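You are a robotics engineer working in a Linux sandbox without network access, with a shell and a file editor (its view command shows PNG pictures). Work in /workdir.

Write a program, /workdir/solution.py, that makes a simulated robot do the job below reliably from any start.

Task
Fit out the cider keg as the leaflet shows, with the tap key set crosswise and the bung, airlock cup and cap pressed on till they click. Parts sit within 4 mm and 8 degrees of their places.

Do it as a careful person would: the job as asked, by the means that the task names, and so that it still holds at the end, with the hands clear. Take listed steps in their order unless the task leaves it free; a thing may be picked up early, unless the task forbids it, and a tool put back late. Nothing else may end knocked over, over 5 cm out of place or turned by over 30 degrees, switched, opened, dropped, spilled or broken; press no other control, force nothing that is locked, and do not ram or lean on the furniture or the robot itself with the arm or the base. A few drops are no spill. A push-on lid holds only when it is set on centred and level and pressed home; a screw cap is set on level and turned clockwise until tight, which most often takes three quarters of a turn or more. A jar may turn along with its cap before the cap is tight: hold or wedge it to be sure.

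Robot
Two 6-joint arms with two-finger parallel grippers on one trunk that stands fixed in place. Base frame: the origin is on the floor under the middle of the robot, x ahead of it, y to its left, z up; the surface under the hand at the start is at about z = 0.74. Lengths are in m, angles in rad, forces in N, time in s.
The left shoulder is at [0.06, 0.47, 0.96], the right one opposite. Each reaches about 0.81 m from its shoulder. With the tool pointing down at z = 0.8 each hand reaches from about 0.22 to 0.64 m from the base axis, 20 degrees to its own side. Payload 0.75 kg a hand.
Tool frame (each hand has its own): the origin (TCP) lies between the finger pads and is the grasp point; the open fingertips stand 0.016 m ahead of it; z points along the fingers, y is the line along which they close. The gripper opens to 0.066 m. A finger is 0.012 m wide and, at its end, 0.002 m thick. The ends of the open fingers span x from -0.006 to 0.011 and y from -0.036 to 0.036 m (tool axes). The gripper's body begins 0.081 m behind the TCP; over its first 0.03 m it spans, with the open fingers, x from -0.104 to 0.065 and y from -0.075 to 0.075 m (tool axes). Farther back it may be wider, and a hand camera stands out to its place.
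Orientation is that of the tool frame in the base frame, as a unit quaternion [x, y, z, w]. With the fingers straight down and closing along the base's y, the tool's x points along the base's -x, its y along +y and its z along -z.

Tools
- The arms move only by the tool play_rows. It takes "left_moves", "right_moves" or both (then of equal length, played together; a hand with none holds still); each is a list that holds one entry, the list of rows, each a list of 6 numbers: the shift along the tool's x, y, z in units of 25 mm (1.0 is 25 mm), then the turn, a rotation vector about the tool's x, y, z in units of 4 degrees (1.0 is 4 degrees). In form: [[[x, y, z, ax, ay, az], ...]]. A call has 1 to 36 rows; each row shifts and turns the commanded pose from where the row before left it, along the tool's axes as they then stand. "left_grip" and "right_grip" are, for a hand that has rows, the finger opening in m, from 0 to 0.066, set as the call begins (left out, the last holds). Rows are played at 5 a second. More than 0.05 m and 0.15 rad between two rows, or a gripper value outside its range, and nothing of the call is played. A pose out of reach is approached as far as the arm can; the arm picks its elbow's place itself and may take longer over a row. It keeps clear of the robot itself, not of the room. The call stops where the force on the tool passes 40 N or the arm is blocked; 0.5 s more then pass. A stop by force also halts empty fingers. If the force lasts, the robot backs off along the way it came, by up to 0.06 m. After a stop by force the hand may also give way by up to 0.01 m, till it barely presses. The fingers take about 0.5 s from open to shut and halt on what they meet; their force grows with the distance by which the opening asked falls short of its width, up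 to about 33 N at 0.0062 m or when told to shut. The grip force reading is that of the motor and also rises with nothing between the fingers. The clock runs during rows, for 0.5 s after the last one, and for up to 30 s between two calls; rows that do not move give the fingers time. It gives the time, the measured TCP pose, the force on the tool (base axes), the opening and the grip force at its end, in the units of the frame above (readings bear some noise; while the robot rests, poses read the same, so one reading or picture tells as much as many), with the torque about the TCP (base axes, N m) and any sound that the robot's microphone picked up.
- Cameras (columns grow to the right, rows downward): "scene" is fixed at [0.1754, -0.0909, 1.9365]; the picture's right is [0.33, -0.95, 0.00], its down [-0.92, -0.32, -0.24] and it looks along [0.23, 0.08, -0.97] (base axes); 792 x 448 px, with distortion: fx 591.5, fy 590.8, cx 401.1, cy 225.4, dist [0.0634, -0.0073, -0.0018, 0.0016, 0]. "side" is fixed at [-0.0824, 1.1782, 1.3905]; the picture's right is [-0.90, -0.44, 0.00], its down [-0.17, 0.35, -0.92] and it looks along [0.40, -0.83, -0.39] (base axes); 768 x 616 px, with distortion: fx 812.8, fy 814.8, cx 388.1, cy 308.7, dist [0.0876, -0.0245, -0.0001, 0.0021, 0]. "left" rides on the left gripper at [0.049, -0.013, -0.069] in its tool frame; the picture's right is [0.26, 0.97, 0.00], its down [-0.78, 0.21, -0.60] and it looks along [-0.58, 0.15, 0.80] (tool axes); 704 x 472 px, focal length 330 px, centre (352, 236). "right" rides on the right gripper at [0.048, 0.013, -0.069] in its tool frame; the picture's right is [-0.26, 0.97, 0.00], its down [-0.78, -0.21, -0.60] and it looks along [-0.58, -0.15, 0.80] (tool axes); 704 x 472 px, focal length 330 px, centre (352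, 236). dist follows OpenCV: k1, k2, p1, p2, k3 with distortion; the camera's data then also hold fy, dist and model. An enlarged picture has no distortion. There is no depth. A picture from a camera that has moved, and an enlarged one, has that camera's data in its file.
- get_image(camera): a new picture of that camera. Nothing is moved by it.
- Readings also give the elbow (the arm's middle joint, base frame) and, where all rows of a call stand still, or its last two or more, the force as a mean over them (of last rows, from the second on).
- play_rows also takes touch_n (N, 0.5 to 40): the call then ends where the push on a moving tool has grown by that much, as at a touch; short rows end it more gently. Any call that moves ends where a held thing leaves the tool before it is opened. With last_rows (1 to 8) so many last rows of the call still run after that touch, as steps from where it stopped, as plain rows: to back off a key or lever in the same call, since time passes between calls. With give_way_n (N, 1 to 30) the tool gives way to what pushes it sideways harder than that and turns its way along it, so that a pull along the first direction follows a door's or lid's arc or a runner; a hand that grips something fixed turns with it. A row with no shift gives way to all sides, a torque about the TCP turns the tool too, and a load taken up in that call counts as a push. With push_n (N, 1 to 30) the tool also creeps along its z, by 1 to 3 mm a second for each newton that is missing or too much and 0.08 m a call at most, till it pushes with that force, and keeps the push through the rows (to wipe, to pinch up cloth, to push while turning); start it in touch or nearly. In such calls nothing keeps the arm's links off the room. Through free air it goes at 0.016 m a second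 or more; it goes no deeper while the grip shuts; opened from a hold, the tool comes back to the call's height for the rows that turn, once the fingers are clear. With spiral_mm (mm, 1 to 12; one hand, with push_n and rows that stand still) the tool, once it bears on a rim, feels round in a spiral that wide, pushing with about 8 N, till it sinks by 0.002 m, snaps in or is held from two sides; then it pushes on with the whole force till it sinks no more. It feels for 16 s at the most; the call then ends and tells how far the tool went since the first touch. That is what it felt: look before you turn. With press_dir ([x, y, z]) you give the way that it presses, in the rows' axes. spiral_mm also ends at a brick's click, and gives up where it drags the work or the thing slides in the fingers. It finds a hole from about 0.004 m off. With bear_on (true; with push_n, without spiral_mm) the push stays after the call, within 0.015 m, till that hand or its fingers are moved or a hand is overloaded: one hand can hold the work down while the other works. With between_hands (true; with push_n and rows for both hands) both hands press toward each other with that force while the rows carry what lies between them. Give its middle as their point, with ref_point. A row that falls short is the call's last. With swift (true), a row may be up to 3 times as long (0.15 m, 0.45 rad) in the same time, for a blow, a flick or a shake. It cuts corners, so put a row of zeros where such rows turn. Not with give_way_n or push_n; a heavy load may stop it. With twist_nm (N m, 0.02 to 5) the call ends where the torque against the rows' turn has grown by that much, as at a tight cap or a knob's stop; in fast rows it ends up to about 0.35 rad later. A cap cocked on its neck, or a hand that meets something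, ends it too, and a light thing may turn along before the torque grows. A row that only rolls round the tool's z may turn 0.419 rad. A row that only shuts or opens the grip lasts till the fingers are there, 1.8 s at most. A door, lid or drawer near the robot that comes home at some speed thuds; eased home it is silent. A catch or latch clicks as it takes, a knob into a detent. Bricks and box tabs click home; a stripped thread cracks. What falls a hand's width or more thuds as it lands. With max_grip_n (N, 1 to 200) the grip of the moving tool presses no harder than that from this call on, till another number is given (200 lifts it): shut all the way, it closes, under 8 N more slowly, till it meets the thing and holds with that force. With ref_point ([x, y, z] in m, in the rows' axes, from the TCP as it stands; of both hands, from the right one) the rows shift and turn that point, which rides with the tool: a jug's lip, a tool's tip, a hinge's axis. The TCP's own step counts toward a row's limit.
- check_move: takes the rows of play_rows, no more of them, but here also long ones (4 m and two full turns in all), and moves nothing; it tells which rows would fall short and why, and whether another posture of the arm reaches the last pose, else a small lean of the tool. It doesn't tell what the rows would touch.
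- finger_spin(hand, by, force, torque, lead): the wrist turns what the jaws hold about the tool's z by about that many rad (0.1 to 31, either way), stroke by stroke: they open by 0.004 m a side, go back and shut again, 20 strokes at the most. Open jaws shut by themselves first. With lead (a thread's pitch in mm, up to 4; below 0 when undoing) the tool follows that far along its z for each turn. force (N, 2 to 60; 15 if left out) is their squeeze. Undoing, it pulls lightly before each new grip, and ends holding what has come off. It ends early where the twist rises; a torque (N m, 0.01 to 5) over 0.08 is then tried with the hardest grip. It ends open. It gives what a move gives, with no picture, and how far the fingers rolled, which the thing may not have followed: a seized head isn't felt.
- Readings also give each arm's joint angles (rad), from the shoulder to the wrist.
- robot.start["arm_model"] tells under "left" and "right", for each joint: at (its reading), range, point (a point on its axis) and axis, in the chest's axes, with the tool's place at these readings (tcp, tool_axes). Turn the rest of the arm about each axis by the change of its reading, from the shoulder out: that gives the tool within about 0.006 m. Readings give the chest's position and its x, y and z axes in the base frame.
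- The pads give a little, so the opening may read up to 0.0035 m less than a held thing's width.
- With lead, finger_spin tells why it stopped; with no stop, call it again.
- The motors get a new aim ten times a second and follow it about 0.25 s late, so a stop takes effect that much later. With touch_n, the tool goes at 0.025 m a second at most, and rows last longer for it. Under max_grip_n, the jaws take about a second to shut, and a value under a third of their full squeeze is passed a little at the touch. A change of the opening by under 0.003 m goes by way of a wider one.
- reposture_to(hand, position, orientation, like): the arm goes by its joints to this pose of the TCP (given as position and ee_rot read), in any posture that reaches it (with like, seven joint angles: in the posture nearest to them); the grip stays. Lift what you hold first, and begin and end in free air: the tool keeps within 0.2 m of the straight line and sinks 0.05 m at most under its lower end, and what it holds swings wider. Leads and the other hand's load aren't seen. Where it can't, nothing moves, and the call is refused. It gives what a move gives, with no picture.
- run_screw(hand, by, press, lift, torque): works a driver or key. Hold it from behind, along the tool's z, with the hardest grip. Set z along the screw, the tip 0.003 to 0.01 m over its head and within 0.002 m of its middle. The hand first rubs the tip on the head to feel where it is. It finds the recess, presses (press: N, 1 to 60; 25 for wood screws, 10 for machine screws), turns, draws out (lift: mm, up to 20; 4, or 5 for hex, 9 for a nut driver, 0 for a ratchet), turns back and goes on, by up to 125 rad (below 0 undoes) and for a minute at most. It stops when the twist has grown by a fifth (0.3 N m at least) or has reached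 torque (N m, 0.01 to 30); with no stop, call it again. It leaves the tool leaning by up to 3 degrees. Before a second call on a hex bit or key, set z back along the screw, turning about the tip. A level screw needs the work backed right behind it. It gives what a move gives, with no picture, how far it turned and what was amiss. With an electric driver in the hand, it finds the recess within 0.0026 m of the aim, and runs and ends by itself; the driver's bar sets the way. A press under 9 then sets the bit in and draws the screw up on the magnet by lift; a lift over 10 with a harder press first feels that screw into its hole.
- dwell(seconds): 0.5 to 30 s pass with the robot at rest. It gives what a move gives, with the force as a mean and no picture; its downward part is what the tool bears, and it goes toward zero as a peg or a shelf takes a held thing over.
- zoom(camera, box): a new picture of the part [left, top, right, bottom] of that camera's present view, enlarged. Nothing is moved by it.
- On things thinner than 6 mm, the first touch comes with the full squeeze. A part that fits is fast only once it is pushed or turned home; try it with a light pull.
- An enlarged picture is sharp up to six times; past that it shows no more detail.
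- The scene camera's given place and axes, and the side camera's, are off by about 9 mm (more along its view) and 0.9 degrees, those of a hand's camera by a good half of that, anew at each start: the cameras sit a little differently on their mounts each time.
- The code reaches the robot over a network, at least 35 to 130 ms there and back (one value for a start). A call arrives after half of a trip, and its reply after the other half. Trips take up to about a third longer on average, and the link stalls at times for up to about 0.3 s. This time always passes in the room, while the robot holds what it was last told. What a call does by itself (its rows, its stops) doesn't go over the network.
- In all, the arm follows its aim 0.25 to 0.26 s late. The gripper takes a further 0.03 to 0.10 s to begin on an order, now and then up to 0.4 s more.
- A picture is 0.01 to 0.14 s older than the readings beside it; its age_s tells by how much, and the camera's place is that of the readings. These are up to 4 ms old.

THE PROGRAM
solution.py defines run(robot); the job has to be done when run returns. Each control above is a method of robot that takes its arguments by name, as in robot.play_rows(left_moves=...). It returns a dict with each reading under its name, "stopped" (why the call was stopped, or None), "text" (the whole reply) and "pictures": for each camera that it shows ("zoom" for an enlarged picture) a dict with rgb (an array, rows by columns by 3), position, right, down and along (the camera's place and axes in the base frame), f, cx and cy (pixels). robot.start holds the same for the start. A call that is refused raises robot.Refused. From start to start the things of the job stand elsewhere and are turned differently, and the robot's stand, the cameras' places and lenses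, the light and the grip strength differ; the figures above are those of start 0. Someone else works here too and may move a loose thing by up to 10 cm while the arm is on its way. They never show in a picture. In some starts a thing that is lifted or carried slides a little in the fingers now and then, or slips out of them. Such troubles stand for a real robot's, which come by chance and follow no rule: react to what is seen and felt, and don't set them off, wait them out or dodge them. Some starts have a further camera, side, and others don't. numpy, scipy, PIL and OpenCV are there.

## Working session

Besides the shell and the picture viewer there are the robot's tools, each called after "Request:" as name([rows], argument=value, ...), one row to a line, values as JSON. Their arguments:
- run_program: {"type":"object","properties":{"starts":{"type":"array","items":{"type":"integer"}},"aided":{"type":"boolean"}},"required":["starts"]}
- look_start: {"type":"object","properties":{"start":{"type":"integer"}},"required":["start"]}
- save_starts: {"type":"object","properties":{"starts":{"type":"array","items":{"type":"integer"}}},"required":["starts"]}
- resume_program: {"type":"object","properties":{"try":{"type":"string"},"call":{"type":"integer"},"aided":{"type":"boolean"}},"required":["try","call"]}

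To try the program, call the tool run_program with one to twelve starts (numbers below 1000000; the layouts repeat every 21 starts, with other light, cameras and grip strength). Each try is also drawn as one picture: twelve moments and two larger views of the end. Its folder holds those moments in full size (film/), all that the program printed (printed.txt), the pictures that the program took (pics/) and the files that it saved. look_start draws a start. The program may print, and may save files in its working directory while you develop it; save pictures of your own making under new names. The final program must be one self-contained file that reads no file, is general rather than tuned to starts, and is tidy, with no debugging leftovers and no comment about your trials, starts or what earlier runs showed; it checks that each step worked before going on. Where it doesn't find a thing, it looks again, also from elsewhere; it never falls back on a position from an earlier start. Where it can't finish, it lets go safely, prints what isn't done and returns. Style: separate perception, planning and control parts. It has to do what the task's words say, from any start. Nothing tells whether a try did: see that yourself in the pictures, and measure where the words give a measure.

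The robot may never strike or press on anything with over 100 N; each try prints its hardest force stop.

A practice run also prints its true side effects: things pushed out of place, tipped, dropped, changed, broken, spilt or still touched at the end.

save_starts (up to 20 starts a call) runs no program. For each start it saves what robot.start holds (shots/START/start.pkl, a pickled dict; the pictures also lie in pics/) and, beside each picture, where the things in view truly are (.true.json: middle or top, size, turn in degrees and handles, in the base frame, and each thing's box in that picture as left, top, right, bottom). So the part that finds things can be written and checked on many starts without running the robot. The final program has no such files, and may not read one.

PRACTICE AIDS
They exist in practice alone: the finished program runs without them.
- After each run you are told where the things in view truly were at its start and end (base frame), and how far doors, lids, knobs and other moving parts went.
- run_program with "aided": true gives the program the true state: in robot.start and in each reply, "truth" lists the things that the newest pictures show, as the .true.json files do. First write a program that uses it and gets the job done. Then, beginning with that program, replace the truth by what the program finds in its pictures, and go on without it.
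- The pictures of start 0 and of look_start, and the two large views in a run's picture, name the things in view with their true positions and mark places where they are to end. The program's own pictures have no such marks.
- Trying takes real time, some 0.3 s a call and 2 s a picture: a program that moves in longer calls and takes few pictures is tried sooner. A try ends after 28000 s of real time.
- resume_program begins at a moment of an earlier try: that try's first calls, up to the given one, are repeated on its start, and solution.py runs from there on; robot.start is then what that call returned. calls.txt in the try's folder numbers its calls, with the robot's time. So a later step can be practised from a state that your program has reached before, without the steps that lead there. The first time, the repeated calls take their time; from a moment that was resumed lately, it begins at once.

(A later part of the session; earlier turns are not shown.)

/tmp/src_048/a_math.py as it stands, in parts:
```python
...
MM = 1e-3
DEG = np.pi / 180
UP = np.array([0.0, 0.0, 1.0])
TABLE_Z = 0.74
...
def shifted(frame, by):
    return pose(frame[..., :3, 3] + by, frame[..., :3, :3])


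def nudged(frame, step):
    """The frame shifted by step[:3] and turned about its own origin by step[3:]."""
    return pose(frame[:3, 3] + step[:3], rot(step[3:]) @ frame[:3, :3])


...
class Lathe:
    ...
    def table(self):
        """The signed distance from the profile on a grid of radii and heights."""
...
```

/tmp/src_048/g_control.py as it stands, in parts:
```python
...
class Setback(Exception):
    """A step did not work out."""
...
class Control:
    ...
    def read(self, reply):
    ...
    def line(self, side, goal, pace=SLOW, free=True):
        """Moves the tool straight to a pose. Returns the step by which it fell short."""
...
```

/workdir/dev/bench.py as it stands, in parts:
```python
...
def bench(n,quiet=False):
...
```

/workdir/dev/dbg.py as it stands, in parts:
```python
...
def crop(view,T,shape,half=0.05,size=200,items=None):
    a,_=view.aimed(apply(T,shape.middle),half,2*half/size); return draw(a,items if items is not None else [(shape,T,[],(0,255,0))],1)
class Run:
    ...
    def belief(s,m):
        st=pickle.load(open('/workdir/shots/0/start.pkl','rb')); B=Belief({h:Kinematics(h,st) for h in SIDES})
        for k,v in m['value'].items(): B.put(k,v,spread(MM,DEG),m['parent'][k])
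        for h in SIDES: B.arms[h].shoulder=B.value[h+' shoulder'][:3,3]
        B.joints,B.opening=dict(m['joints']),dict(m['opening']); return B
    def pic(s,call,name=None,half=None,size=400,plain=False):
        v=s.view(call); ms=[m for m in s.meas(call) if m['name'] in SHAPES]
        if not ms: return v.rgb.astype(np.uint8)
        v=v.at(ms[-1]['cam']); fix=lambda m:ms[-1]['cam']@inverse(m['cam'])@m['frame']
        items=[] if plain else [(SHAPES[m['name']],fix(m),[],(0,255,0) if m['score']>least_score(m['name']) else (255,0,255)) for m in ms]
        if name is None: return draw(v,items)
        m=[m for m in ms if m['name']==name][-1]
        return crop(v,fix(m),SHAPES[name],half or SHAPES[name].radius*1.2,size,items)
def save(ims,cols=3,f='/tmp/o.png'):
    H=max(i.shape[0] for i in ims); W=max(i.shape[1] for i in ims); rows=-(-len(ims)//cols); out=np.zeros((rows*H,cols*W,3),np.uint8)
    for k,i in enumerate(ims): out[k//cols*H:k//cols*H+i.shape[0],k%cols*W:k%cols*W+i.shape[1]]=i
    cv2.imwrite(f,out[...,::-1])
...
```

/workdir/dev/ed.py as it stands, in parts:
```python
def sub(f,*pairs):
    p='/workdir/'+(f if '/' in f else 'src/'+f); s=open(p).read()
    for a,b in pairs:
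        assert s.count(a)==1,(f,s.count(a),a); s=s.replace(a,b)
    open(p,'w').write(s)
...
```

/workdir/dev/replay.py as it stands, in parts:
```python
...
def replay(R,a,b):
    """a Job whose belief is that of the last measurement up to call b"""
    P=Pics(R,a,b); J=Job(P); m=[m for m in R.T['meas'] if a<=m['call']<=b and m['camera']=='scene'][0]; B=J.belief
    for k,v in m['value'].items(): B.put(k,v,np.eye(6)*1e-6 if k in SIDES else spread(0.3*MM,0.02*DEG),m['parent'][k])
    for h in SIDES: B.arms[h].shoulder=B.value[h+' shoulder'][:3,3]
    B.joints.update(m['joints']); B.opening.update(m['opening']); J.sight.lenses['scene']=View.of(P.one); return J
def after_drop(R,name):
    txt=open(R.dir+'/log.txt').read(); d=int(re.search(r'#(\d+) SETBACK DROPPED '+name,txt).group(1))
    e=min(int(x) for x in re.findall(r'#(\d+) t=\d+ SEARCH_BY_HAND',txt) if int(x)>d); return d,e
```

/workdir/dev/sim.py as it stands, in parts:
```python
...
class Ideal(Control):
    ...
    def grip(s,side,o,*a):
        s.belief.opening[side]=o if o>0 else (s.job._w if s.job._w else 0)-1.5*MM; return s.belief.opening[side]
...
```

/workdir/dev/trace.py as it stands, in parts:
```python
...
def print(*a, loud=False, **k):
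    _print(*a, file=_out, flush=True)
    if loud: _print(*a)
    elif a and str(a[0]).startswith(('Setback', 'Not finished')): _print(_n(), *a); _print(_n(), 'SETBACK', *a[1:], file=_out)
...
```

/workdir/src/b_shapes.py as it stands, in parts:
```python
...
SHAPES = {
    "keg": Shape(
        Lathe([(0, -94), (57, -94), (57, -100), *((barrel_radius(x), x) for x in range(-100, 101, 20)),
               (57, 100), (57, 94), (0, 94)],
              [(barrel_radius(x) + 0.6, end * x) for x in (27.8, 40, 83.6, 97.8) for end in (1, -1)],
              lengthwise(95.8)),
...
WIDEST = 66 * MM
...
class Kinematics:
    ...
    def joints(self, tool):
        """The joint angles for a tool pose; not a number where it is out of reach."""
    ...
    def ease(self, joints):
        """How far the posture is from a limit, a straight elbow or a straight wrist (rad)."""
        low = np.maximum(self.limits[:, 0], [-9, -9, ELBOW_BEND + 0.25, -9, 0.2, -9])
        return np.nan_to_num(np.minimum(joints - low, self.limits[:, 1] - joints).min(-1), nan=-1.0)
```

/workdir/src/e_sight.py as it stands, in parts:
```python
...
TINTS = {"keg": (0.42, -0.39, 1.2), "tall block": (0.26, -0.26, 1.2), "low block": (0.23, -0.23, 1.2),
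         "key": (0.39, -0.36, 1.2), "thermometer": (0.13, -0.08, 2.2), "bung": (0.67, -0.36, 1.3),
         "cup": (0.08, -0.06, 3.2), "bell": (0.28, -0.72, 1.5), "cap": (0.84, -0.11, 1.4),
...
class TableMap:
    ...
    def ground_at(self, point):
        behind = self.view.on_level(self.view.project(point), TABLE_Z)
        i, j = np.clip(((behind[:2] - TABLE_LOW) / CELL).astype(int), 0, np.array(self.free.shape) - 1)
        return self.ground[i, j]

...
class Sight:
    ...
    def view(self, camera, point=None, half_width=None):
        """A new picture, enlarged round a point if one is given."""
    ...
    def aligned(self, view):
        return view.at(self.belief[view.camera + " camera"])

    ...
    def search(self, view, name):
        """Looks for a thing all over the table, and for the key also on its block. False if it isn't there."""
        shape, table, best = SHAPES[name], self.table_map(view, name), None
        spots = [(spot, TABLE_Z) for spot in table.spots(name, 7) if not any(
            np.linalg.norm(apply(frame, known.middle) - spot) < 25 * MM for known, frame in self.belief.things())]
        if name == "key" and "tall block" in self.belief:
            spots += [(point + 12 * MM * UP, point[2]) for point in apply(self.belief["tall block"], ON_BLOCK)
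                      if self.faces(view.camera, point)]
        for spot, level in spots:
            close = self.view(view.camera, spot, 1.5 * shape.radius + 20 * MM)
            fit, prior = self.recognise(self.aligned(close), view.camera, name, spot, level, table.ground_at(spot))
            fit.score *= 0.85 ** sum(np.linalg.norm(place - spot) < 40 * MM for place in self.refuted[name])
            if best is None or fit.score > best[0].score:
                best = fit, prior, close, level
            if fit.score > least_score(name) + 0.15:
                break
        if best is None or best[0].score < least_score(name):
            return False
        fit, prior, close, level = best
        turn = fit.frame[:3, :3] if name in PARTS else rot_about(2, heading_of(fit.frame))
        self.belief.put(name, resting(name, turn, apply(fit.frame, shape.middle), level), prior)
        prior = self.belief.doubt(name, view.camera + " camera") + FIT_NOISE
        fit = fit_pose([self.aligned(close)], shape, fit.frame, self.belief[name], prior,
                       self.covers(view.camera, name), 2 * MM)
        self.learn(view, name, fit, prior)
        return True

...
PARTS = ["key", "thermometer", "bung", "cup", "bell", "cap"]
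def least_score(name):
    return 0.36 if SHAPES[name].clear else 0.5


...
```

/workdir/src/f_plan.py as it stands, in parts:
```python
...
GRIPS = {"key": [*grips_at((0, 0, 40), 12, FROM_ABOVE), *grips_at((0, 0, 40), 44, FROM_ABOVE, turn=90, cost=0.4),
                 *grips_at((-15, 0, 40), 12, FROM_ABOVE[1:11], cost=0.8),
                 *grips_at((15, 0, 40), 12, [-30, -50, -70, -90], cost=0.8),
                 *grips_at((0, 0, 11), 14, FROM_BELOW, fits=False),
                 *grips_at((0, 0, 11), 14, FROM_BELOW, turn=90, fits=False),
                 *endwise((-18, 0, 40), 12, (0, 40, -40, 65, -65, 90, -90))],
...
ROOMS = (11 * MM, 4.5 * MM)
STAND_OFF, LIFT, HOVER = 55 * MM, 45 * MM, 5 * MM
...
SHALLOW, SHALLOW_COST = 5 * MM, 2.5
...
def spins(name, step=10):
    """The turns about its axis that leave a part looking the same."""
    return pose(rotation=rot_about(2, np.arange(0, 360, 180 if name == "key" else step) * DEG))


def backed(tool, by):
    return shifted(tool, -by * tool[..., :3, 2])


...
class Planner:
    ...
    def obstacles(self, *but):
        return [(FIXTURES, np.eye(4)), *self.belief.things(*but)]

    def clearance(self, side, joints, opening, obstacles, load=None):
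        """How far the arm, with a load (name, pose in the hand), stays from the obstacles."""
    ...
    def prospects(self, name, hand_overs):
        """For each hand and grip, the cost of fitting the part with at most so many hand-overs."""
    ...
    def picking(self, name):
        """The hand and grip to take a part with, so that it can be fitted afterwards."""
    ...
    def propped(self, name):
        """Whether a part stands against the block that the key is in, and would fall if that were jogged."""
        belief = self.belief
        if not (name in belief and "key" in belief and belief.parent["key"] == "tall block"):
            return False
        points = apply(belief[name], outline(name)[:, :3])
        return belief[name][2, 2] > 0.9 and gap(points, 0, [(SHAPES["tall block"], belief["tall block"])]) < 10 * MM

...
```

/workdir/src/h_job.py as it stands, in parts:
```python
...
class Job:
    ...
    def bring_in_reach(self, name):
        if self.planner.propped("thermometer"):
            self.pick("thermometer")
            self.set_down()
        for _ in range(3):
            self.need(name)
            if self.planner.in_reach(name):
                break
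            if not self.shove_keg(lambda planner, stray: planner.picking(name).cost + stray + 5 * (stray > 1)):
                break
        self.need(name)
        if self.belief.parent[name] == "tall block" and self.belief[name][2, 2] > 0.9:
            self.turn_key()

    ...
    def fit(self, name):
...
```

```bash
cd /workdir; cat > /tmp/a.py <<'E'
exec(open('/workdir/dev/replay.py').read())
R=Run('047_start6'); J=replay(R,*after_drop(R,'key')); B,S,P=J.belief,J.sight,J.planner; J.taken.add('key')
J.search(S.view('scene'),'key'); part=B['key']; pros=P.prospects('key',3)['left']; p0=P.prospects('key',0)['left']; obst=P.obstacles('key')
for i,g in enumerate(GRIPS['key']):
    for sp in spins('key'):
        T=part@sp@backed(g.frame,SHALLOW)
        if T[2,2]>-0.3 or abs(T[2,1])>0.5: continue
        q=B.arms['left'].joints(np.array([T,backed(T,STAND_OFF),shifted(T,LIFT*UP)])); e=B.arms['left'].ease(q)
        c=[P.clearance('left',q[:1],min(g.width+2*r,WIDEST),o)[0]*1e3 if e[0]>-1 else np.nan for r in ROOMS[1:] for o in (obst,[(SHAPES['key'],part)])]
        print(i,'w%.0f'%(g.width*1e3),'lean %.0f'%(np.arccos(-T[2,2])/DEG),'pros %.1f %.1f'%(p0[i],pros[i]),'ease',e,'clr',np.array(c))
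E
python /tmp/a.py
```

```text
16 w44 lean 70 pros inf 23.0 ease [0.01 0.08 0.13] clr [-68.5    4.24]
17 w44 lean 60 pros inf 23.1 ease [0.08 0.17 0.19] clr [-46.13   4.24]
18 w44 lean 55 pros inf 23.1 ease [0.11 0.2  0.21] clr [-41.52   4.24]
19 w44 lean 50 pros inf 23.2 ease [0.13 0.23 0.23] clr [-38.81   4.24]
20 w44 lean 45 pros inf 23.3 ease [0.14 0.24 0.24] clr [-35.67   4.24]
21 w44 lean 40 pros inf 23.5 ease [0.15 0.26 0.24] clr [-31.44   4.24]
22 w44 lean 30 pros inf 23.9 ease [0.14 0.25 0.23] clr [-21.57   4.24]
23 w44 lean 21 pros inf 24.4 ease [0.1  0.2  0.18] clr [-13.41   4.24]
24 w44 lean 11 pros inf 24.9 ease [0.01 0.03 0.06] clr [-3.99  4.24]
26 w44 lean 55 pros inf 24.0 ease [0.11 0.21 0.22] clr [-35.73   4.24]
27 w44 lean 30 pros inf 24.0 ease [0.14 0.25 0.22] clr [-31.62   4.24]
53 w14 lean 11 pros inf 8.9 ease [-1. -1. -1.] clr [nan nan]
54 w14 lean 16 pros inf 8.7 ease [-1. -1. -1.] clr [nan nan]
55 w14 lean 36 pros inf 8.7 ease [-1. -1. -1.] clr [nan nan]
56 w14 lean 45 pros inf 8.7 ease [-1. -1. -1.] clr [nan nan]
57 w14 lean 55 pros inf 8.7 ease [-1. -1. -1.] clr [nan nan]
59 w14 lean 55 pros inf 8.7 ease [-1. -1. -1.] clr [nan nan]
60 w14 lean 45 pros inf 8.7 ease [-1. -1. -1.] clr [nan nan]
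61 w14 lean 36 pros inf 8.7 ease [-1. -1. -1.] clr [nan nan]
62 w14 lean 16 pros inf 8.7 ease [-1. -1. -1.] clr [nan nan]
63 w14 lean 11 pros inf 8.8 ease [-1. -1. -1.] clr [nan nan]
66 w12 lean 56 pros inf 11.3 ease [-1. -1. -1.] clr [nan nan]
67 w12 lean 56 pros inf 11.3 ease [-1. -1. -1.] clr [nan nan]
68 w12 lean 45 pros inf 11.3 ease [0.16 0.19 0.17] clr [-33.04   2.45]
69 w12 lean 45 pros inf 11.3 ease [0.16 0.19 0.17] clr [-28.36   2.45]
70 w12 lean 32 pros inf 11.3 ease [-1. -1. -1.] clr [nan nan]
71 w12 lean 32 pros inf 11.3 ease [-1. -1. -1.] clr [nan nan]
72 w12 lean 21 pros inf 11.3 ease [0.37 0.42 0.47] clr [-20.53   2.2 ]
73 w12 lean 21 pros inf 11.3 ease [0.39 0.44 0.48] clr [-19.24   2.2 ]
74 w12 lean 11 pros inf 11.3 ease [-1. -1. -1.] clr [nan nan]
75 w12 lean 11 pros inf 11.3 ease [-1. -1. -1.] clr [nan nan]
76 w12 lean 11 pros inf 11.3 ease [0.14 0.21 0.21] clr [-8.12  1.88]
77 w12 lean 11 pros inf 11.3 ease [0.1  0.17 0.17] clr [-6.35  1.  ]
```

```bash
cd /workdir; grep -v " move \| grip " runs/047_start5/log.txt | awk '/DROPPED thermo/{f=1} f' | grep -v "see s/\(keg\|leaflet\|tall\|low\|bung\|cap\|bell\|cup\|key\)" | head -24 | cut -c1-170
cat > /tmp/a.py <<'E'
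exec(open('/workdir/dev/replay.py').read())
R=Run('047_start5'); d,e=after_drop(R,'thermometer')
ms=[m for m in R.T['meas'] if m['call']>e and m['name']=='thermometer' and m['camera']!='scene'][:4]
J=replay(R,d,e); B,S=J.belief,J.sight; J.search(S.view('scene'),'thermometer'); F=B['thermometer']
v=S.aligned(S.view('scene',F[:3,3],0.07))
ims=[crop(v,F,SHAPES['thermometer'],0.07,400)]+[R.pic(m['call'],'thermometer',0.07) for m in ms[:3]]
save(ims,4)
E
python /tmp/a.py
```

```text
Setback: DROPPED thermometer
#149 SETBACK DROPPED thermometer
#149 t=217 GET_CLEAR
#151 t=219 SURVEY
   #162 search scene thermometer [398.1 250.8 753.4] tilt 77
#163 t=223 SEARCH_BY_HAND
#163 t=223 FIT thermometer
#163 t=223 PICK thermometer
#163 t=223 GRASP thermometer L x0 z70 w40 p40 o62 c0.4
   #166 see l/thermometer 0.52 n90 d[-1.0 -1.2 1.3][0.5 2.0 0.2] sd[0.9 1.7 2.5]
   #168 see l/thermometer 0.50 n95 d[-0.3 0.1 0.1][-0.4 0.2 0.1] sd[0.6 0.6 1.0]
   #170 see l/thermometer 0.47 n100 d[0.0 0.2 0.3][-0.0 -0.0 0.0] sd[0.5 0.5 0.7]
   #171 see l/thermometer 0.47 n100 d[-0.1 0.4 -0.4][0.1 0.3 0.3] sd[2.8 2.7 1.9]
Setback: the thermometer is not where it was
#171 SETBACK the thermometer is not where it was
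#171 t=237 GET_CLEAR
#174 t=241 SURVEY
   #185 search scene thermometer [397.8 250.8 753.6] tilt 77
#186 t=247 SEARCH_BY_HAND
#186 t=247 FIT thermometer
#186 t=247 PICK thermometer
#186 t=247 GRASP thermometer L x0 z70 w40 p40 o62 c0.3
   #189 see l/thermometer 0.52 n90 d[-1.4 -1.7 2.9][-0.6 0.1 0.6] sd[3.7 3.4 3.5]
   #191 see l/thermometer 0.50 n95 d[-0.1 0.1 0.4][-0.0 0.3 -0.1] sd[0.6 0.6 1.1]
```

View /tmp/o.png

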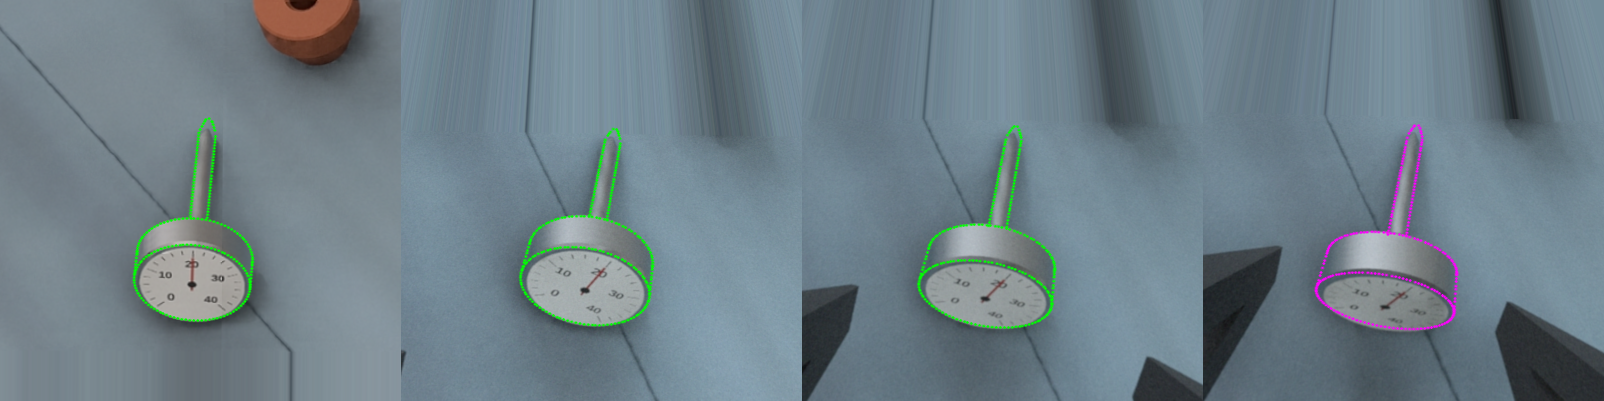

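```bash
cd /workdir; cat > /tmp/a.py <<'E'
import re,glob,collections,numpy as np
H=collections.defaultdict(list)
for f in sorted(glob.glob('/workdir/runs/04[0-68]_start*/log.txt')+glob.glob('/workdir/runs/03[5-9]_start*/log.txt')):
    seen={}
    for m in re.finditer(r'#(\d+) see (\w)/([a-z ]+) (\d\.\d\d) n(\d+)',open(f).read()):
        if int(m[5])>=25: seen[m[1],m[2]=='s',m[3]]=float(m[4])
    for (c,s,n),v in seen.items(): H[n,s].append(v)
E=[0,.2,.25,.3,.35,.4,.45,.5,.55,.6,1.01]; print(E)
for k in sorted(H): print(k,np.histogram(H[k],E)[0])
E
python /tmp/a.py; python dev/bench.py "range(0,21,3)" 2>&1 | tail -8 | cut -c1-220
```

```text
[0, 0.2, 0.25, 0.3, 0.35, 0.4, 0.45, 0.5, 0.55, 0.6, 1.01]
('bell', False) [  0   0   0   0   0   0   1   1   5 452]
('bell', True) [  0   0   0   0   0   0   0   0   0 284]
('bung', False) [  9   6   7   7   9  14  18  66  65 771]
('bung', True) [  0   0   0   0   0   2   0   4   9 190]
('cap', False) [  3   0   0   0   2   1   2   6   5 540]
('cap', True) [  0   0   0   0   0   0   1   0   0 329]
('cup', False) [  1   0   0   2   4   4  31  54  90 818]
('cup', True) [  1   0   1   0   0   0  31  38  66 167]
('keg', False) [   5    3    3    1    0    2    3    6   29 2365]
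('keg', True) [  2   0   0   0   0   0   0   0   0 978]
('key', False) [  0   1   1   4   0   3   0   8   9 720]
('key', True) [  0   0   0   0   0   0   1   0   0 372]
('leaflet', True) [  0   0   0   0   0   0   0  14  43 265]
('left fingers', False) [ 0  0  0  0  0  0  0  0  0 28]
('low block', True) [  0   0   0   0   0   0   0   7   1 314]
('right fingers', False) [ 0  0  0  0  0  0  0  0  0 27]
('tall block', True) [  0   0   0   0   0   1   1   0   3 317]
('thermometer', False) [  3   1   1   2   3   0   2   5  12 647]
('thermometer', True) [  5   0   2   0   0   1   5  13   5 266]
Traceback (most recent call last):
  File "/workdir/dev/bench.py", line 56, in <module>
    for n in eval(sys.argv[1]): bench(n,len(sys.argv)>2)
                                ~~~~~^^^^^^^^^^^^^^^^^^^
  File "/workdir/dev/bench.py", line 42, in bench
    f=S.recognise(S.aligned(S.view('scene',spot,1.5*SHAPES[name].radius+20*MM)),'scene',name,spot,table)[0]; false=max(false,f.score)
      ~~~~~~~~~~~^^^^^^^^^^^^^^^^^^^^^^^^^^^^^^^^^^^^^^^^^^^^^^^^^^^^^^^^^^^^^^^^^^^^^^^^^^^^^^^^^^^^^^^
TypeError: Sight.recognise() missing 1 required positional argument: 'ground'
```

```bash
cd /workdir; grep -n -A1 "see s/tall block 0.4" runs/0[34]*/log.txt | cut -c1-160 | head; cat > /tmp/e.py <<'E'
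exec(open('/workdir/dev/ed.py').read())
sub('e_sight.py',('''    return 0.36 if SHAPES[name].clear else 0.5''','''    """The share of its edges that a thing must show; glass and steel stand out the least."""
    return {"cup": 0.36, "thermometer": 0.41}.get(name, 0.5)'''),
('if fit.score > least_score(name) + 0.15:','if fit.score > (0.51 if shape.clear else 0.65):'))
sub('dev/bench.py',("'scene',name,spot,table)[0]","'scene',name,spot,TABLE_Z,table.ground_at(spot))[0]"))
sub('h_job.py',('''        if self.planner.propped("thermometer"):
''','''        if self.planner.propped("thermometer") and self.planner.picking("thermometer").side:
'''))
E
python /tmp/e.py; (python dev/bench.py "range(0,21,2)" > /tmp/b1 2>&1 & python dev/bench.py "range(1,21,2)" > /tmp/b2 2>&1; wait); cat /tmp/b1 /tmp/b2 | cut -c1-200
```

```text
runs/043_start80/log.txt:152:   #116 see s/tall block 0.43 n132 d[0.4 -0.7 -0.2][0.1 -0.0 -0.1] sd[0.5 0.6 0.9]
runs/043_start80/log.txt-153-   #117 search scene tall block [614.2 195.7 775.9] tilt 0
--
runs/046_start85/log.txt:161:   #122 see s/tall block 0.48 n110 d[0.5 -0.4 0.0][0.1 -0.1 0.1] sd[0.5 0.5 0.9]
runs/046_start85/log.txt-162-   #123 search scene tall block [637.8 245.6 776.0] tilt 0
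--
runs/047_start10/log.txt:89:   #77 see s/tall block 0.42 n134 d[0.9 0.4 0.0][-0.1 0.0 0.6] sd[0.8 0.5 1.6]
runs/047_start10/log.txt-90-   #78 search scene tall block [622.1 137.5 776.0] tilt 0
0 keg 0.93 lea 0.94 tal 0.88 low 0.81 key bun 0.92 cap 0.90 bel 0.83 the 0.71/0.23 cup 0.50
2 keg 0.93 lea 0.89 tal 0.88 low 0.82 key bun 0.93 cap 0.93 bel 0.85 the 0.82/0.27 cup 0.57
4 keg 0.92 lea 0.95 tal 0.91 low 0.80 key bun 0.92 cap 0.91 bel 0.84 the 0.71/0.29 cup 0.58/0.27
6 keg 0.93 lea 0.91 tal 0.88 low 0.86 key bun 0.86/0.18 cap 0.95 bel 0.91 the 0.89/0.30 cup 0.65/0.07
8 keg 0.92 lea 0.97 tal 0.88 low 0.88 key bun 0.92/0.14 cap 0.94 bel 0.93 the 0.85/0.35 cup 0.57/0.06
10 keg 0.92 lea 0.92 tal 0.85 low 0.81 key bun 0.94 cap 0.92 bel 0.85 the 0.85/0.38 cup 0.65/0.37
12 keg 0.92 lea 0.94 tal 0.92 low 0.85 key bun 0.94 cap 0.91 bel 0.89 the 0.82/0.34 cup 0.52
14 keg 0.93 lea 0.94 tal 0.88 low 0.88 key bun 0.94 cap 0.94 bel 0.83 the 0.72#2/0.28 cup 0.59
16 keg 0.92 lea 0.86 tal 0.91 low 0.84 key bun 0.94 cap 0.92 bel 0.87 the 0.87/0.34 cup 0.56
18 keg 0.93 lea 0.93 tal 0.87 low 0.85 key bun 0.95 cap 0.92 bel 0.90 the 0.80/0.32 cup 0.61
20 keg 0.94 lea 0.95 tal 0.93 low 0.82 key bun 0.92/0.13 cap 0.94 bel 0.86 the 0.81/0.51 cup 0.66/0.02
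1 keg 0.93 lea 0.93 tal 0.86 low 0.77 key bun 0.96/0.10 cap 0.90 bel 0.81 the 0.58#2/0.24 cup 0.58/0.05
3 keg 0.92 lea 0.96 tal 0.90 low 0.84 key bun 0.96 cap 0.87 bel 0.89 the 0.90/0.36 cup 0.64
5 keg 0.93 lea 0.93 tal 0.88 low 0.83 key bun 0.95/0.09 cap 0.93 bel 0.80 the 0.84/0.37 cup 0.55
7 keg 0.93 lea 0.95 tal 0.88 low 0.83 key bun 0.96 cap 0.94 bel 0.82 the 0.85/0.32 cup 0.66
9 keg 0.93 lea 0.83#2 tal 0.92 low 0.82 key bun 0.95/0.11 cap 0.89 bel 0.87 the 0.83/0.36 cup 0.48
11 keg 0.91 lea 0.97 tal 0.95 low 0.83 key bun 0.94 cap 0.93 bel 0.89 the 0.87/0.41 cup 0.60/0.03
13 keg 0.91 lea 0.95 tal 0.93 low 0.85 key bun 0.94 cap 0.89 bel 0.88 the 0.81/0.32 cup 0.58
15 keg 0.92 lea 0.93 tal 0.89 low 0.82 key bun 0.96 cap 0.89 bel 0.84 the 0.82/0.41 cup 0.57
17 keg 0.94 lea 0.97 tal 0.89 low 0.80 key bun 0.96 cap 0.90 bel 0.88 the 0.78/0.26 cup 0.59
19 keg 0.93 lea 0.97 tal 0.93 low 0.88 key bun 0.95/0.09 cap 0.93 bel 0.88 the 0.91/0.36 cup 0.60/0.05
```

```bash
cd /workdir; sed -i 's/"thermometer": 0.41}/"thermometer": 0.43}/' src/e_sight.py; cat > dev/x7.py <<'E'


# practice only: drop parts once, after the lift
_pick, _dropped = Job.pick, set()
def _dropping(self, name):
    _pick(self, name)
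    if name not in _dropped and not (name == 'thermometer' and self.belief.parent['key'] == 'tall block'):
        _dropped.add(name); side = self.held.side
        rng = np.random.default_rng(int(abs(self.belief.value['scene camera'][:3, 3].sum()) * 1e6) + PARTS.index(name))
        if rng.random() < (0.25 if name == 'key' else 0.7):
            with contextlib.suppress(Setback):
                self.control.line(side, nudged(self.belief[side], np.r_[rng.normal(0, 0.004, 2), 0, rng.normal(0, 0.12, 3)]))
            self.control.grip(side, min(self.held.grip.width + 8 * MM, WIDEST)); self.control.grip(side, WIDEST); self.control.grip(side, 0)
            raise Setback('DROPPED ' + name)
Job.pick = _dropping
E
dev/build.sh dev/x7.py; sed -n 1,3p dev/simall.sh | cut -c1-200; timeout 500 python dev/sim.py "[0]" 2>&1 | tail -5 | cut -c1-200
```

```text
2485 solution.py
cd /workdir; (python dev/sim.py "[n for n in ${1:-range(21)}][0::2]" > /tmp/a.txt 2>&1 & python dev/sim.py "[n for n in ${1:-range(21)}][1::2]" > /tmp/b.txt 2>&1; wait); cat /tmp/a.txt /tmp/b.txt | so
0 12s key L x0 z40 w44 p15 o66 c1.1 | W1 d405 e40 0s | the L x0 z25 w6 p155 o28 c9.0 | the R x0 z70 w40 p60 o62 c1.9 | W1 d346 e55 0s | bun L x0 z30 w36 p30 o58 c0.5 | W1 d319 e33 0s | cup R x0 z58 w3
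```

Request:
run_program(starts=[2,3,4,5,6,7,8,9,10,11,12,13])

```text
start 2: the program ran to its end; ended at 572 s after 379 calls; force stops 0; side effects: none; picture: runs/049_start2/film.png
truly, at the start (base frame, m): oak keg middle [0.47, -0.101, 0.831], turned 52.0 degrees; tap key middle [0.638, 0.147, 0.811], turned -64.0 degrees; dial thermometer middle [0.476, 0.417, 0.778], turned -38.0 degrees; airlock bell middle [0.456, -0.295, 0.763], turned -92.0 degrees; bored bung middle [0.427, 0.088, 0.755], turned -91.0 degrees; airlock cup middle [0.588, -0.422, 0.779], turned 28.0 degrees; airlock cap middle [0.379, -0.354, 0.753], turned 96.0 degrees; low fitting block middle [0.54, -0.3, 0.754], turned -90.0 degrees
truly, at the end (base frame, m): oak keg middle [0.47, -0.101, 0.831], turned 52.0 degrees; tap key middle [0.54, -0.01, 0.815], turned -38.0 degrees; dial thermometer middle [0.422, -0.164, 0.901], turned -120.0 degrees; airlock bell middle [0.456, -0.295, 0.763], turned -92.0 degrees; bored bung middle [0.453, -0.123, 0.918], turned -59.0 degrees; airlock cup middle [0.627, -0.349, 0.758], turned -29.0 degrees; airlock cap middle [0.379, -0.354, 0.753], turned 96.0 degrees
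#216 Setback: DROPPED cup
#233 Setback: the cup is not where it was
#250 Setback: the cup is not where it was
#267 Setback: the cup is not where it was
#288 Setback: the cup can't be taken
#312 Setback: the cup is not where it was
#336 Setback: the cup is not where it was
#377 Setback: the cup is not to be seen
#379 Not finished (too many setbacks): the cup is not fitted; the bell is not fitted; the cap is not fitted
real 925 s cpu 70 s calls 379 pics 216

start 3: the program ran to its end; ended at 1026 s after 769 calls; force stops 0; side effects: none; picture: runs/049_start3/film.png
truly, at the start (base frame, m): oak keg middle [0.382, 0.025, 0.831], turned 103.0 degrees; tap key middle [0.579, 0.273, 0.811], turned -97.0 degrees; dial thermometer middle [0.605, 0.214, 0.778], turned -75.0 degrees; airlock bell middle [0.555, -0.126, 0.763], turned 78.0 degrees; bored bung middle [0.397, 0.309, 0.755], turned -70.0 degrees; airlock cup middle [0.554, -0.074, 0.779], turned -13.0 degrees; airlock cap middle [0.54, -0.419, 0.753], turned 30.0 degrees; low fitting block middle [0.54, -0.25, 0.754], turned -90.0 degrees; tall fitting block middle [0.583, 0.306, 0.776], turned -97.0 degrees
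truly, at the end (base frame, m): oak keg middle [0.382, 0.025, 0.831], turned 103.0 degrees; tap key middle [0.356, 0.137, 0.815], turned -168.0 degrees; dial thermometer middle [0.399, -0.053, 0.901], turned 109.0 degrees; airlock bell middle [0.387, -0.001, 0.973], turned 103.0 degrees; bored bung middle [0.388, -0.002, 0.918], turned 88.0 degrees; airlock cup middle [0.388, -0.002, 0.951], turned -72.0 degrees; airlock cap middle [0.388, -0.002, 0.99], turned 19.0 degrees
#52 Setback: DROPPED key
#238 Setback: DROPPED bung
#331 Setback: DROPPED cup
#431 Setback: DROPPED bell
#517 Setback: the bell doesn't go in
#566 Setback: the bell doesn't go in
#699 Setback: DROPPED cap
real 1701 s cpu 86 s calls 769 pics 357

start 4: the program ran to its end; ended at 764 s after 552 calls; force stops 0; side effects: none; picture: runs/049_start4/film.png
truly, at the start (base frame, m): oak keg middle [0.421, -0.026, 0.831], turned -13.0 degrees; tap key middle [0.536, 0.133, 0.811], turned -88.0 degrees; dial thermometer middle [0.347, 0.213, 0.778], turned 114.0 degrees; airlock bell middle [0.638, -0.097, 0.763], turned 5.0 degrees; bored bung middle [0.69, 0.22, 0.755], turned 104.0 degrees; airlock cup middle [0.592, -0.393, 0.779], turned -5.0 degrees; airlock cap middle [0.403, -0.236, 0.753], turned -53.0 degrees
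truly, at the end (base frame, m): oak keg middle [0.421, -0.026, 0.831], turned -13.0 degrees; tap key middle [0.533, -0.051, 0.815], turned -104.0 degrees; dial thermometer middle [0.344, -0.008, 0.901], turned -51.0 degrees; airlock bell middle [0.396, -0.02, 0.973], turned 98.0 degrees; bored bung middle [0.394, -0.02, 0.918], turned -33.0 degrees; airlock cup middle [0.394, -0.02, 0.951], turned 130.0 degrees; airlock cap middle [0.394, -0.02, 0.99], turned -98.0 degrees
#119 Setback: DROPPED thermometer
#217 Setback: DROPPED bung
#316 Setback: DROPPED cup
#411 Setback: DROPPED bell
#484 Setback: DROPPED cap
real 1245 s cpu 63 s calls 552 pics 268

start 5: the program ran to its end; ended at 661 s after 495 calls; force stops 0; side effects: none; picture: runs/049_start5/film.png
truly, at the start (base frame, m): oak keg middle [0.37, -0.064, 0.831], turned 3.0 degrees; tap key middle [0.626, 0.135, 0.811], turned -93.0 degrees; dial thermometer middle [0.343, 0.226, 0.778], turned -76.0 degrees; airlock bell middle [0.501, 0.127, 0.763], turned -32.0 degrees; bored bung middle [0.473, 0.281, 0.755], turned -10.0 degrees; airlock cup middle [0.494, -0.185, 0.779], turned 8.0 degrees; airlock cap middle [0.372, -0.249, 0.753], turned 27.0 degrees
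truly, at the end (base frame, m): oak keg middle [0.37, -0.064, 0.831], turned 3.0 degrees; tap key middle [0.485, -0.059, 0.815], turned -86.0 degrees; dial thermometer middle [0.29, -0.068, 0.901], turned -138.0 degrees; airlock bell middle [0.342, -0.066, 0.973], turned -144.0 degrees; bored bung middle [0.343, -0.065, 0.918], turned 51.0 degrees; airlock cup middle [0.343, -0.065, 0.951], turned -19.0 degrees; airlock cap middle [0.343, -0.065, 0.99], turned -21.0 degrees
#244 Setback: DROPPED cup
#336 Setback: DROPPED bell
#429 Setback: DROPPED cap
real 1215 s cpu 58 s calls 495 pics 238

start 6: the program ran to its end; ended at 798 s after 600 calls; force stops 0; side effects: none; picture: runs/049_start6/film.png
truly, at the start (base frame, m): oak keg middle [0.383, -0.084, 0.831], turned -6.0 degrees; tap key middle [0.546, 0.287, 0.811], turned -74.0 degrees; dial thermometer middle [0.365, 0.322, 0.778], turned -133.0 degrees; airlock bell middle [0.589, -0.106, 0.763], turned -64.0 degrees; bored bung middle [0.601, 0.108, 0.755], turned 83.0 degrees; airlock cup middle [0.585, -0.417, 0.779], turned 128.0 degrees; airlock cap middle [0.411, -0.267, 0.753], turned 26.0 degrees; low fitting block middle [0.54, -0.25, 0.754], turned -90.0 degrees
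truly, at the end (base frame, m): oak keg middle [0.383, -0.084, 0.831], turned -6.0 degrees; tap key middle [0.497, -0.097, 0.815], turned 84.0 degrees; dial thermometer middle [0.304, -0.076, 0.901], turned -133.0 degrees; airlock bell middle [0.356, -0.081, 0.973], turned -64.0 degrees; bored bung middle [0.356, -0.081, 0.918], turned -99.0 degrees; airlock cup middle [0.356, -0.081, 0.951], turned -89.0 degrees; airlock cap middle [0.356, -0.081, 0.99], turned -22.0 degrees
#52 Setback: DROPPED key
#91 Setback: the fingers missed the key
#118 Setback: the fingers missed the key
#306 Setback: DROPPED bung
#381 Setback: DROPPED cup
#487 Setback: DROPPED bell
real 1469 s cpu 70 s calls 600 pics 297

start 7: the program ran to its end; ended at 677 s after 509 calls; force stops 0; side effects: none; picture: runs/049_start7/film.png
truly, at the start (base frame, m): oak keg middle [0.351, 0.017, 0.831], turned 99.0 degrees; tap key middle [0.604, 0.274, 0.811], turned -95.0 degrees; dial thermometer middle [0.624, 0.468, 0.778], turned -15.0 degrees; airlock bell middle [0.567, 0.201, 0.763], turned -171.0 degrees; bored bung middle [0.312, 0.233, 0.755], turned -143.0 degrees; airlock cup middle [0.512, 0.127, 0.779], turned 22.0 degrees; airlock cap middle [0.444, -0.27, 0.753], turned -114.0 degrees; low fitting block middle [0.54, -0.15, 0.754], turned -90.0 degrees; tall fitting block middle [0.607, 0.307, 0.776], turned -95.0 degrees; leaflet middle [0.729, -0.138, 0.873], turned -90.0 degrees
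truly, at the end (base frame, m): oak keg middle [0.351, 0.017, 0.831], turned 99.0 degrees; tap key middle [0.334, 0.131, 0.815], turned -172.0 degrees; dial thermometer middle [0.363, -0.06, 0.901], turned 33.0 degrees; airlock bell middle [0.354, -0.008, 0.973], turned -95.0 degrees; bored bung middle [0.355, -0.01, 0.918], turned -76.0 degrees; airlock cup middle [0.355, -0.01, 0.951], turned 93.0 degrees; airlock cap middle [0.355, -0.01, 0.99], turned -156.0 degrees
#102 Setback: DROPPED thermometer
#200 Setback: DROPPED bung
#278 Setback: DROPPED cup
#392 Setback: DROPPED bell
real 1138 s cpu 52 s calls 509 pics 253

start 8: the program ran to its end; ended at 972 s after 678 calls; force stops 0; side effects: none; picture: runs/049_start8/film.png
truly, at the start (base frame, m): oak keg middle [0.543, -0.035, 0.831], turned -66.0 degrees; tap key middle [0.535, 0.296, 0.811], turned -80.0 degrees; dial thermometer middle [0.461, 0.334, 0.778], turned 132.0 degrees; airlock bell middle [0.517, -0.291, 0.763], turned -22.0 degrees; bored bung middle [0.293, 0.251, 0.755], turned -171.0 degrees; airlock cup middle [0.343, -0.269, 0.779], turned 78.0 degrees; airlock cap middle [0.411, -0.258, 0.753], turned 58.0 degrees; tall fitting block middle [0.529, 0.329, 0.776], turned -80.0 degrees; low fitting block middle [0.59, -0.25, 0.754], turned -90.0 degrees
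truly, at the end (base frame, m): oak keg middle [0.543, -0.035, 0.831], turned -66.0 degrees; tap key middle [0.59, -0.14, 0.815], turned -156.0 degrees; dial thermometer middle [0.511, 0.038, 0.901], turned 117.0 degrees; airlock bell middle [0.531, -0.011, 0.973], turned 70.0 degrees; bored bung middle [0.532, -0.01, 0.918], turned -81.0 degrees; airlock cup middle [0.532, -0.01, 0.951], turned 19.0 degrees; airlock cap middle [0.532, -0.01, 0.99], turned 158.0 degrees
#125 Setback: DROPPED thermometer
#227 Setback: DROPPED bung
#305 Setback: DROPPED cup
#322 Setback: the cup is not where it was
#343 Setback: the cup is not where it was
#366 Setback: the cup is not where it was
#407 Setback: the cup is not to be seen
#435 Setback: the cup can't be taken
#605 Setback: DROPPED cap
real 1526 s cpu 90 s calls 678 pics 360

start 9: the program ran to its end; ended at 764 s after 568 calls; force stops 0; side effects: none; picture: runs/049_start9/film.png
truly, at the start (base frame, m): oak keg middle [0.577, 0.142, 0.831], turned 2.0 degrees; tap key middle [0.53, 0.333, 0.811], turned -117.0 degrees; dial thermometer middle [0.359, 0.506, 0.778], turned 151.0 degrees; airlock bell middle [0.501, -0.039, 0.763], turned 63.0 degrees; bored bung middle [0.355, 0.013, 0.755], turned 81.0 degrees; airlock cup middle [0.428, -0.029, 0.779], turned 54.0 degrees; airlock cap middle [0.435, -0.299, 0.753], turned 154.0 degrees; low fitting block middle [0.54, -0.2, 0.754], turned -90.0 degrees; tall fitting block middle [0.545, 0.363, 0.776], turned -117.0 degrees
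truly, at the end (base frame, m): oak keg middle [0.575, 0.117, 0.831], turned 28.0 degrees; tap key middle [0.676, 0.17, 0.815], turned 117.0 degrees; dial thermometer middle [0.505, 0.08, 0.901], turned 76.0 degrees; airlock bell middle [0.55, 0.103, 0.973], turned 3.0 degrees; bored bung middle [0.551, 0.104, 0.918], turned 43.0 degrees; airlock cup middle [0.551, 0.104, 0.951], turned 143.0 degrees; airlock cap middle [0.55, 0.104, 0.99], turned 36.0 degrees
#139 Setback: DROPPED thermometer
#239 Setback: DROPPED bung
#261 Setback: the bung is not where it was
#337 Setback: DROPPED cup
#484 Setback: DROPPED cap
real 1302 s cpu 63 s calls 568 pics 285

start 10: the program ran to its end; ended at 575 s after 416 calls; force stops 0; side effects: none; picture: runs/049_start10/film.png
truly, at the start (base frame, m): oak keg middle [0.563, -0.198, 0.831], turned 111.0 degrees; tap key middle [0.636, 0.114, 0.811], turned -54.0 degrees; dial thermometer middle [0.34, 0.253, 0.778], turned -49.0 degrees; airlock bell middle [0.281, -0.212, 0.763], turned -13.0 degrees; bored bung middle [0.337, 0.148, 0.755], turned 55.0 degrees; airlock cup middle [0.376, -0.217, 0.779], turned 63.0 degrees; airlock cap middle [0.299, -0.331, 0.753], turned -130.0 degrees; low fitting block middle [0.54, -0.4, 0.754], turned -90.0 degrees; tall fitting block middle [0.616, 0.14, 0.776], turned -54.0 degrees
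truly, at the end (base frame, m): oak keg middle [0.563, -0.198, 0.831], turned 111.0 degrees; tap key middle [0.522, -0.091, 0.815], turned -159.0 degrees; dial thermometer middle [0.591, -0.272, 0.901], turned 123.0 degrees; airlock bell middle [0.573, -0.223, 0.973], turned 49.0 degrees; bored bung middle [0.573, -0.223, 0.918], turned -33.0 degrees; airlock cup middle [0.573, -0.223, 0.951], turned 114.0 degrees; airlock cap middle [0.573, -0.223, 0.989], turned 137.0 degrees
#354 Setback: DROPPED cap
real 982 s cpu 46 s calls 416 pics 205

start 11: the program ran to its end; ended at 758 s after 560 calls; force stops 0; side effects: none; picture: runs/049_start11/film.png
truly, at the start (base frame, m): oak keg middle [0.526, 0.03, 0.831], turned -3.0 degrees; tap key middle [0.617, 0.168, 0.811], turned -90.0 degrees; dial thermometer middle [0.581, 0.508, 0.778], turned 136.0 degrees; airlock bell middle [0.395, -0.352, 0.763], turned -71.0 degrees; bored bung middle [0.392, 0.164, 0.755], turned -124.0 degrees; airlock cup middle [0.44, -0.11, 0.779], turned -145.0 degrees; airlock cap middle [0.283, -0.284, 0.753], turned 48.0 degrees; low fitting block middle [0.54, -0.2, 0.754], turned -90.0 degrees; tall fitting block middle [0.617, 0.201, 0.776], turned -90.0 degrees
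truly, at the end (base frame, m): oak keg middle [0.531, 0.003, 0.831], turned -19.0 degrees; tap key middle [0.64, -0.033, 0.815], turned -109.0 degrees; dial thermometer middle [0.455, 0.028, 0.901], turned -54.0 degrees; airlock bell middle [0.505, 0.012, 0.973], turned 59.0 degrees; bored bung middle [0.505, 0.012, 0.918], turned -153.0 degrees; airlock cup middle [0.505, 0.012, 0.951], turned 171.0 degrees; airlock cap middle [0.506, 0.012, 0.99], turned -9.0 degrees
#214 Setback: DROPPED bung
#291 Setback: DROPPED cup
#383 Setback: DROPPED bell
#450 Setback: the cap is not where it was
#477 Setback: DROPPED cap
real 1370 s cpu 58 s calls 560 pics 280

start 12: the program ran to its end; ended at 759 s after 591 calls; force stops 0; side effects: none; picture: runs/049_start12/film.png
truly, at the start (base frame, m): oak keg middle [0.529, -0.047, 0.831], turned 176.0 degrees; tap key middle [0.497, 0.138, 0.811], turned -72.0 degrees; dial thermometer middle [0.409, 0.157, 0.778], turned -127.0 degrees; airlock bell middle [0.371, -0.309, 0.763], turned -158.0 degrees; bored bung middle [0.584, 0.328, 0.755], turned 140.0 degrees; airlock cup middle [0.363, -0.389, 0.779], turned -100.0 degrees; airlock cap middle [0.564, -0.388, 0.753], turned 165.0 degrees; tall fitting block middle [0.488, 0.169, 0.776], turned -72.0 degrees; low fitting block middle [0.54, -0.3, 0.754], turned -90.0 degrees
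truly, at the end (base frame, m): oak keg middle [0.529, -0.047, 0.831], turned 176.0 degrees; tap key middle [0.415, -0.038, 0.815], turned 86.0 degrees; dial thermometer middle [0.608, -0.054, 0.901], turned -28.0 degrees; airlock bell middle [0.556, -0.047, 0.973], turned 155.0 degrees; bored bung middle [0.556, -0.049, 0.918], turned 153.0 degrees; airlock cup middle [0.556, -0.049, 0.951], turned 10.0 degrees; airlock cap middle [0.556, -0.049, 0.99], turned 133.0 degrees
#54 Setback: DROPPED key
#278 Setback: DROPPED cup
#295 Setback: the cup is not where it was
#312 Setback: the cup is not where it was
#437 Setback: DROPPED bell
#521 Setback: DROPPED cap
real 1307 s cpu 63 s calls 591 pics 299

start 13: the program ran to its end; ended at 756 s after 570 calls; force stops 0; side effects: none; picture: runs/049_start13/film.png
truly, at the start (base frame, m): oak keg middle [0.587, -0.047, 0.831], turned -87.0 degrees; tap key middle [0.633, 0.181, 0.811], turned -91.0 degrees; dial thermometer middle [0.43, 0.421, 0.778], turned -91.0 degrees; airlock bell middle [0.455, -0.353, 0.763], turned -5.0 degrees; bored bung middle [0.313, 0.032, 0.755], turned 154.0 degrees; airlock cup middle [0.466, -0.068, 0.779], turned -3.0 degrees; airlock cap middle [0.45, -0.225, 0.753], turned 49.0 degrees; low fitting block middle [0.59, -0.25, 0.754], turned -90.0 degrees; tall fitting block middle [0.634, 0.214, 0.776], turned -91.0 degrees
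truly, at the end (base frame, m): oak keg middle [0.587, -0.047, 0.831], turned -87.0 degrees; tap key middle [0.593, -0.161, 0.815], turned -178.0 degrees; dial thermometer middle [0.583, 0.033, 0.901], turned -100.0 degrees; airlock bell middle [0.585, -0.02, 0.973], turned -84.0 degrees; bored bung middle [0.585, -0.019, 0.918], turned -173.0 degrees; airlock cup middle [0.585, -0.019, 0.951], turned 61.0 degrees; airlock cap middle [0.585, -0.02, 0.99], turned 130.0 degrees
#137 Setback: DROPPED thermometer
#241 Setback: DROPPED bung
#375 Setback: the cup is stuck
#505 Setback: DROPPED cap
real 1431 s cpu 57 s calls 570 pics 281
```

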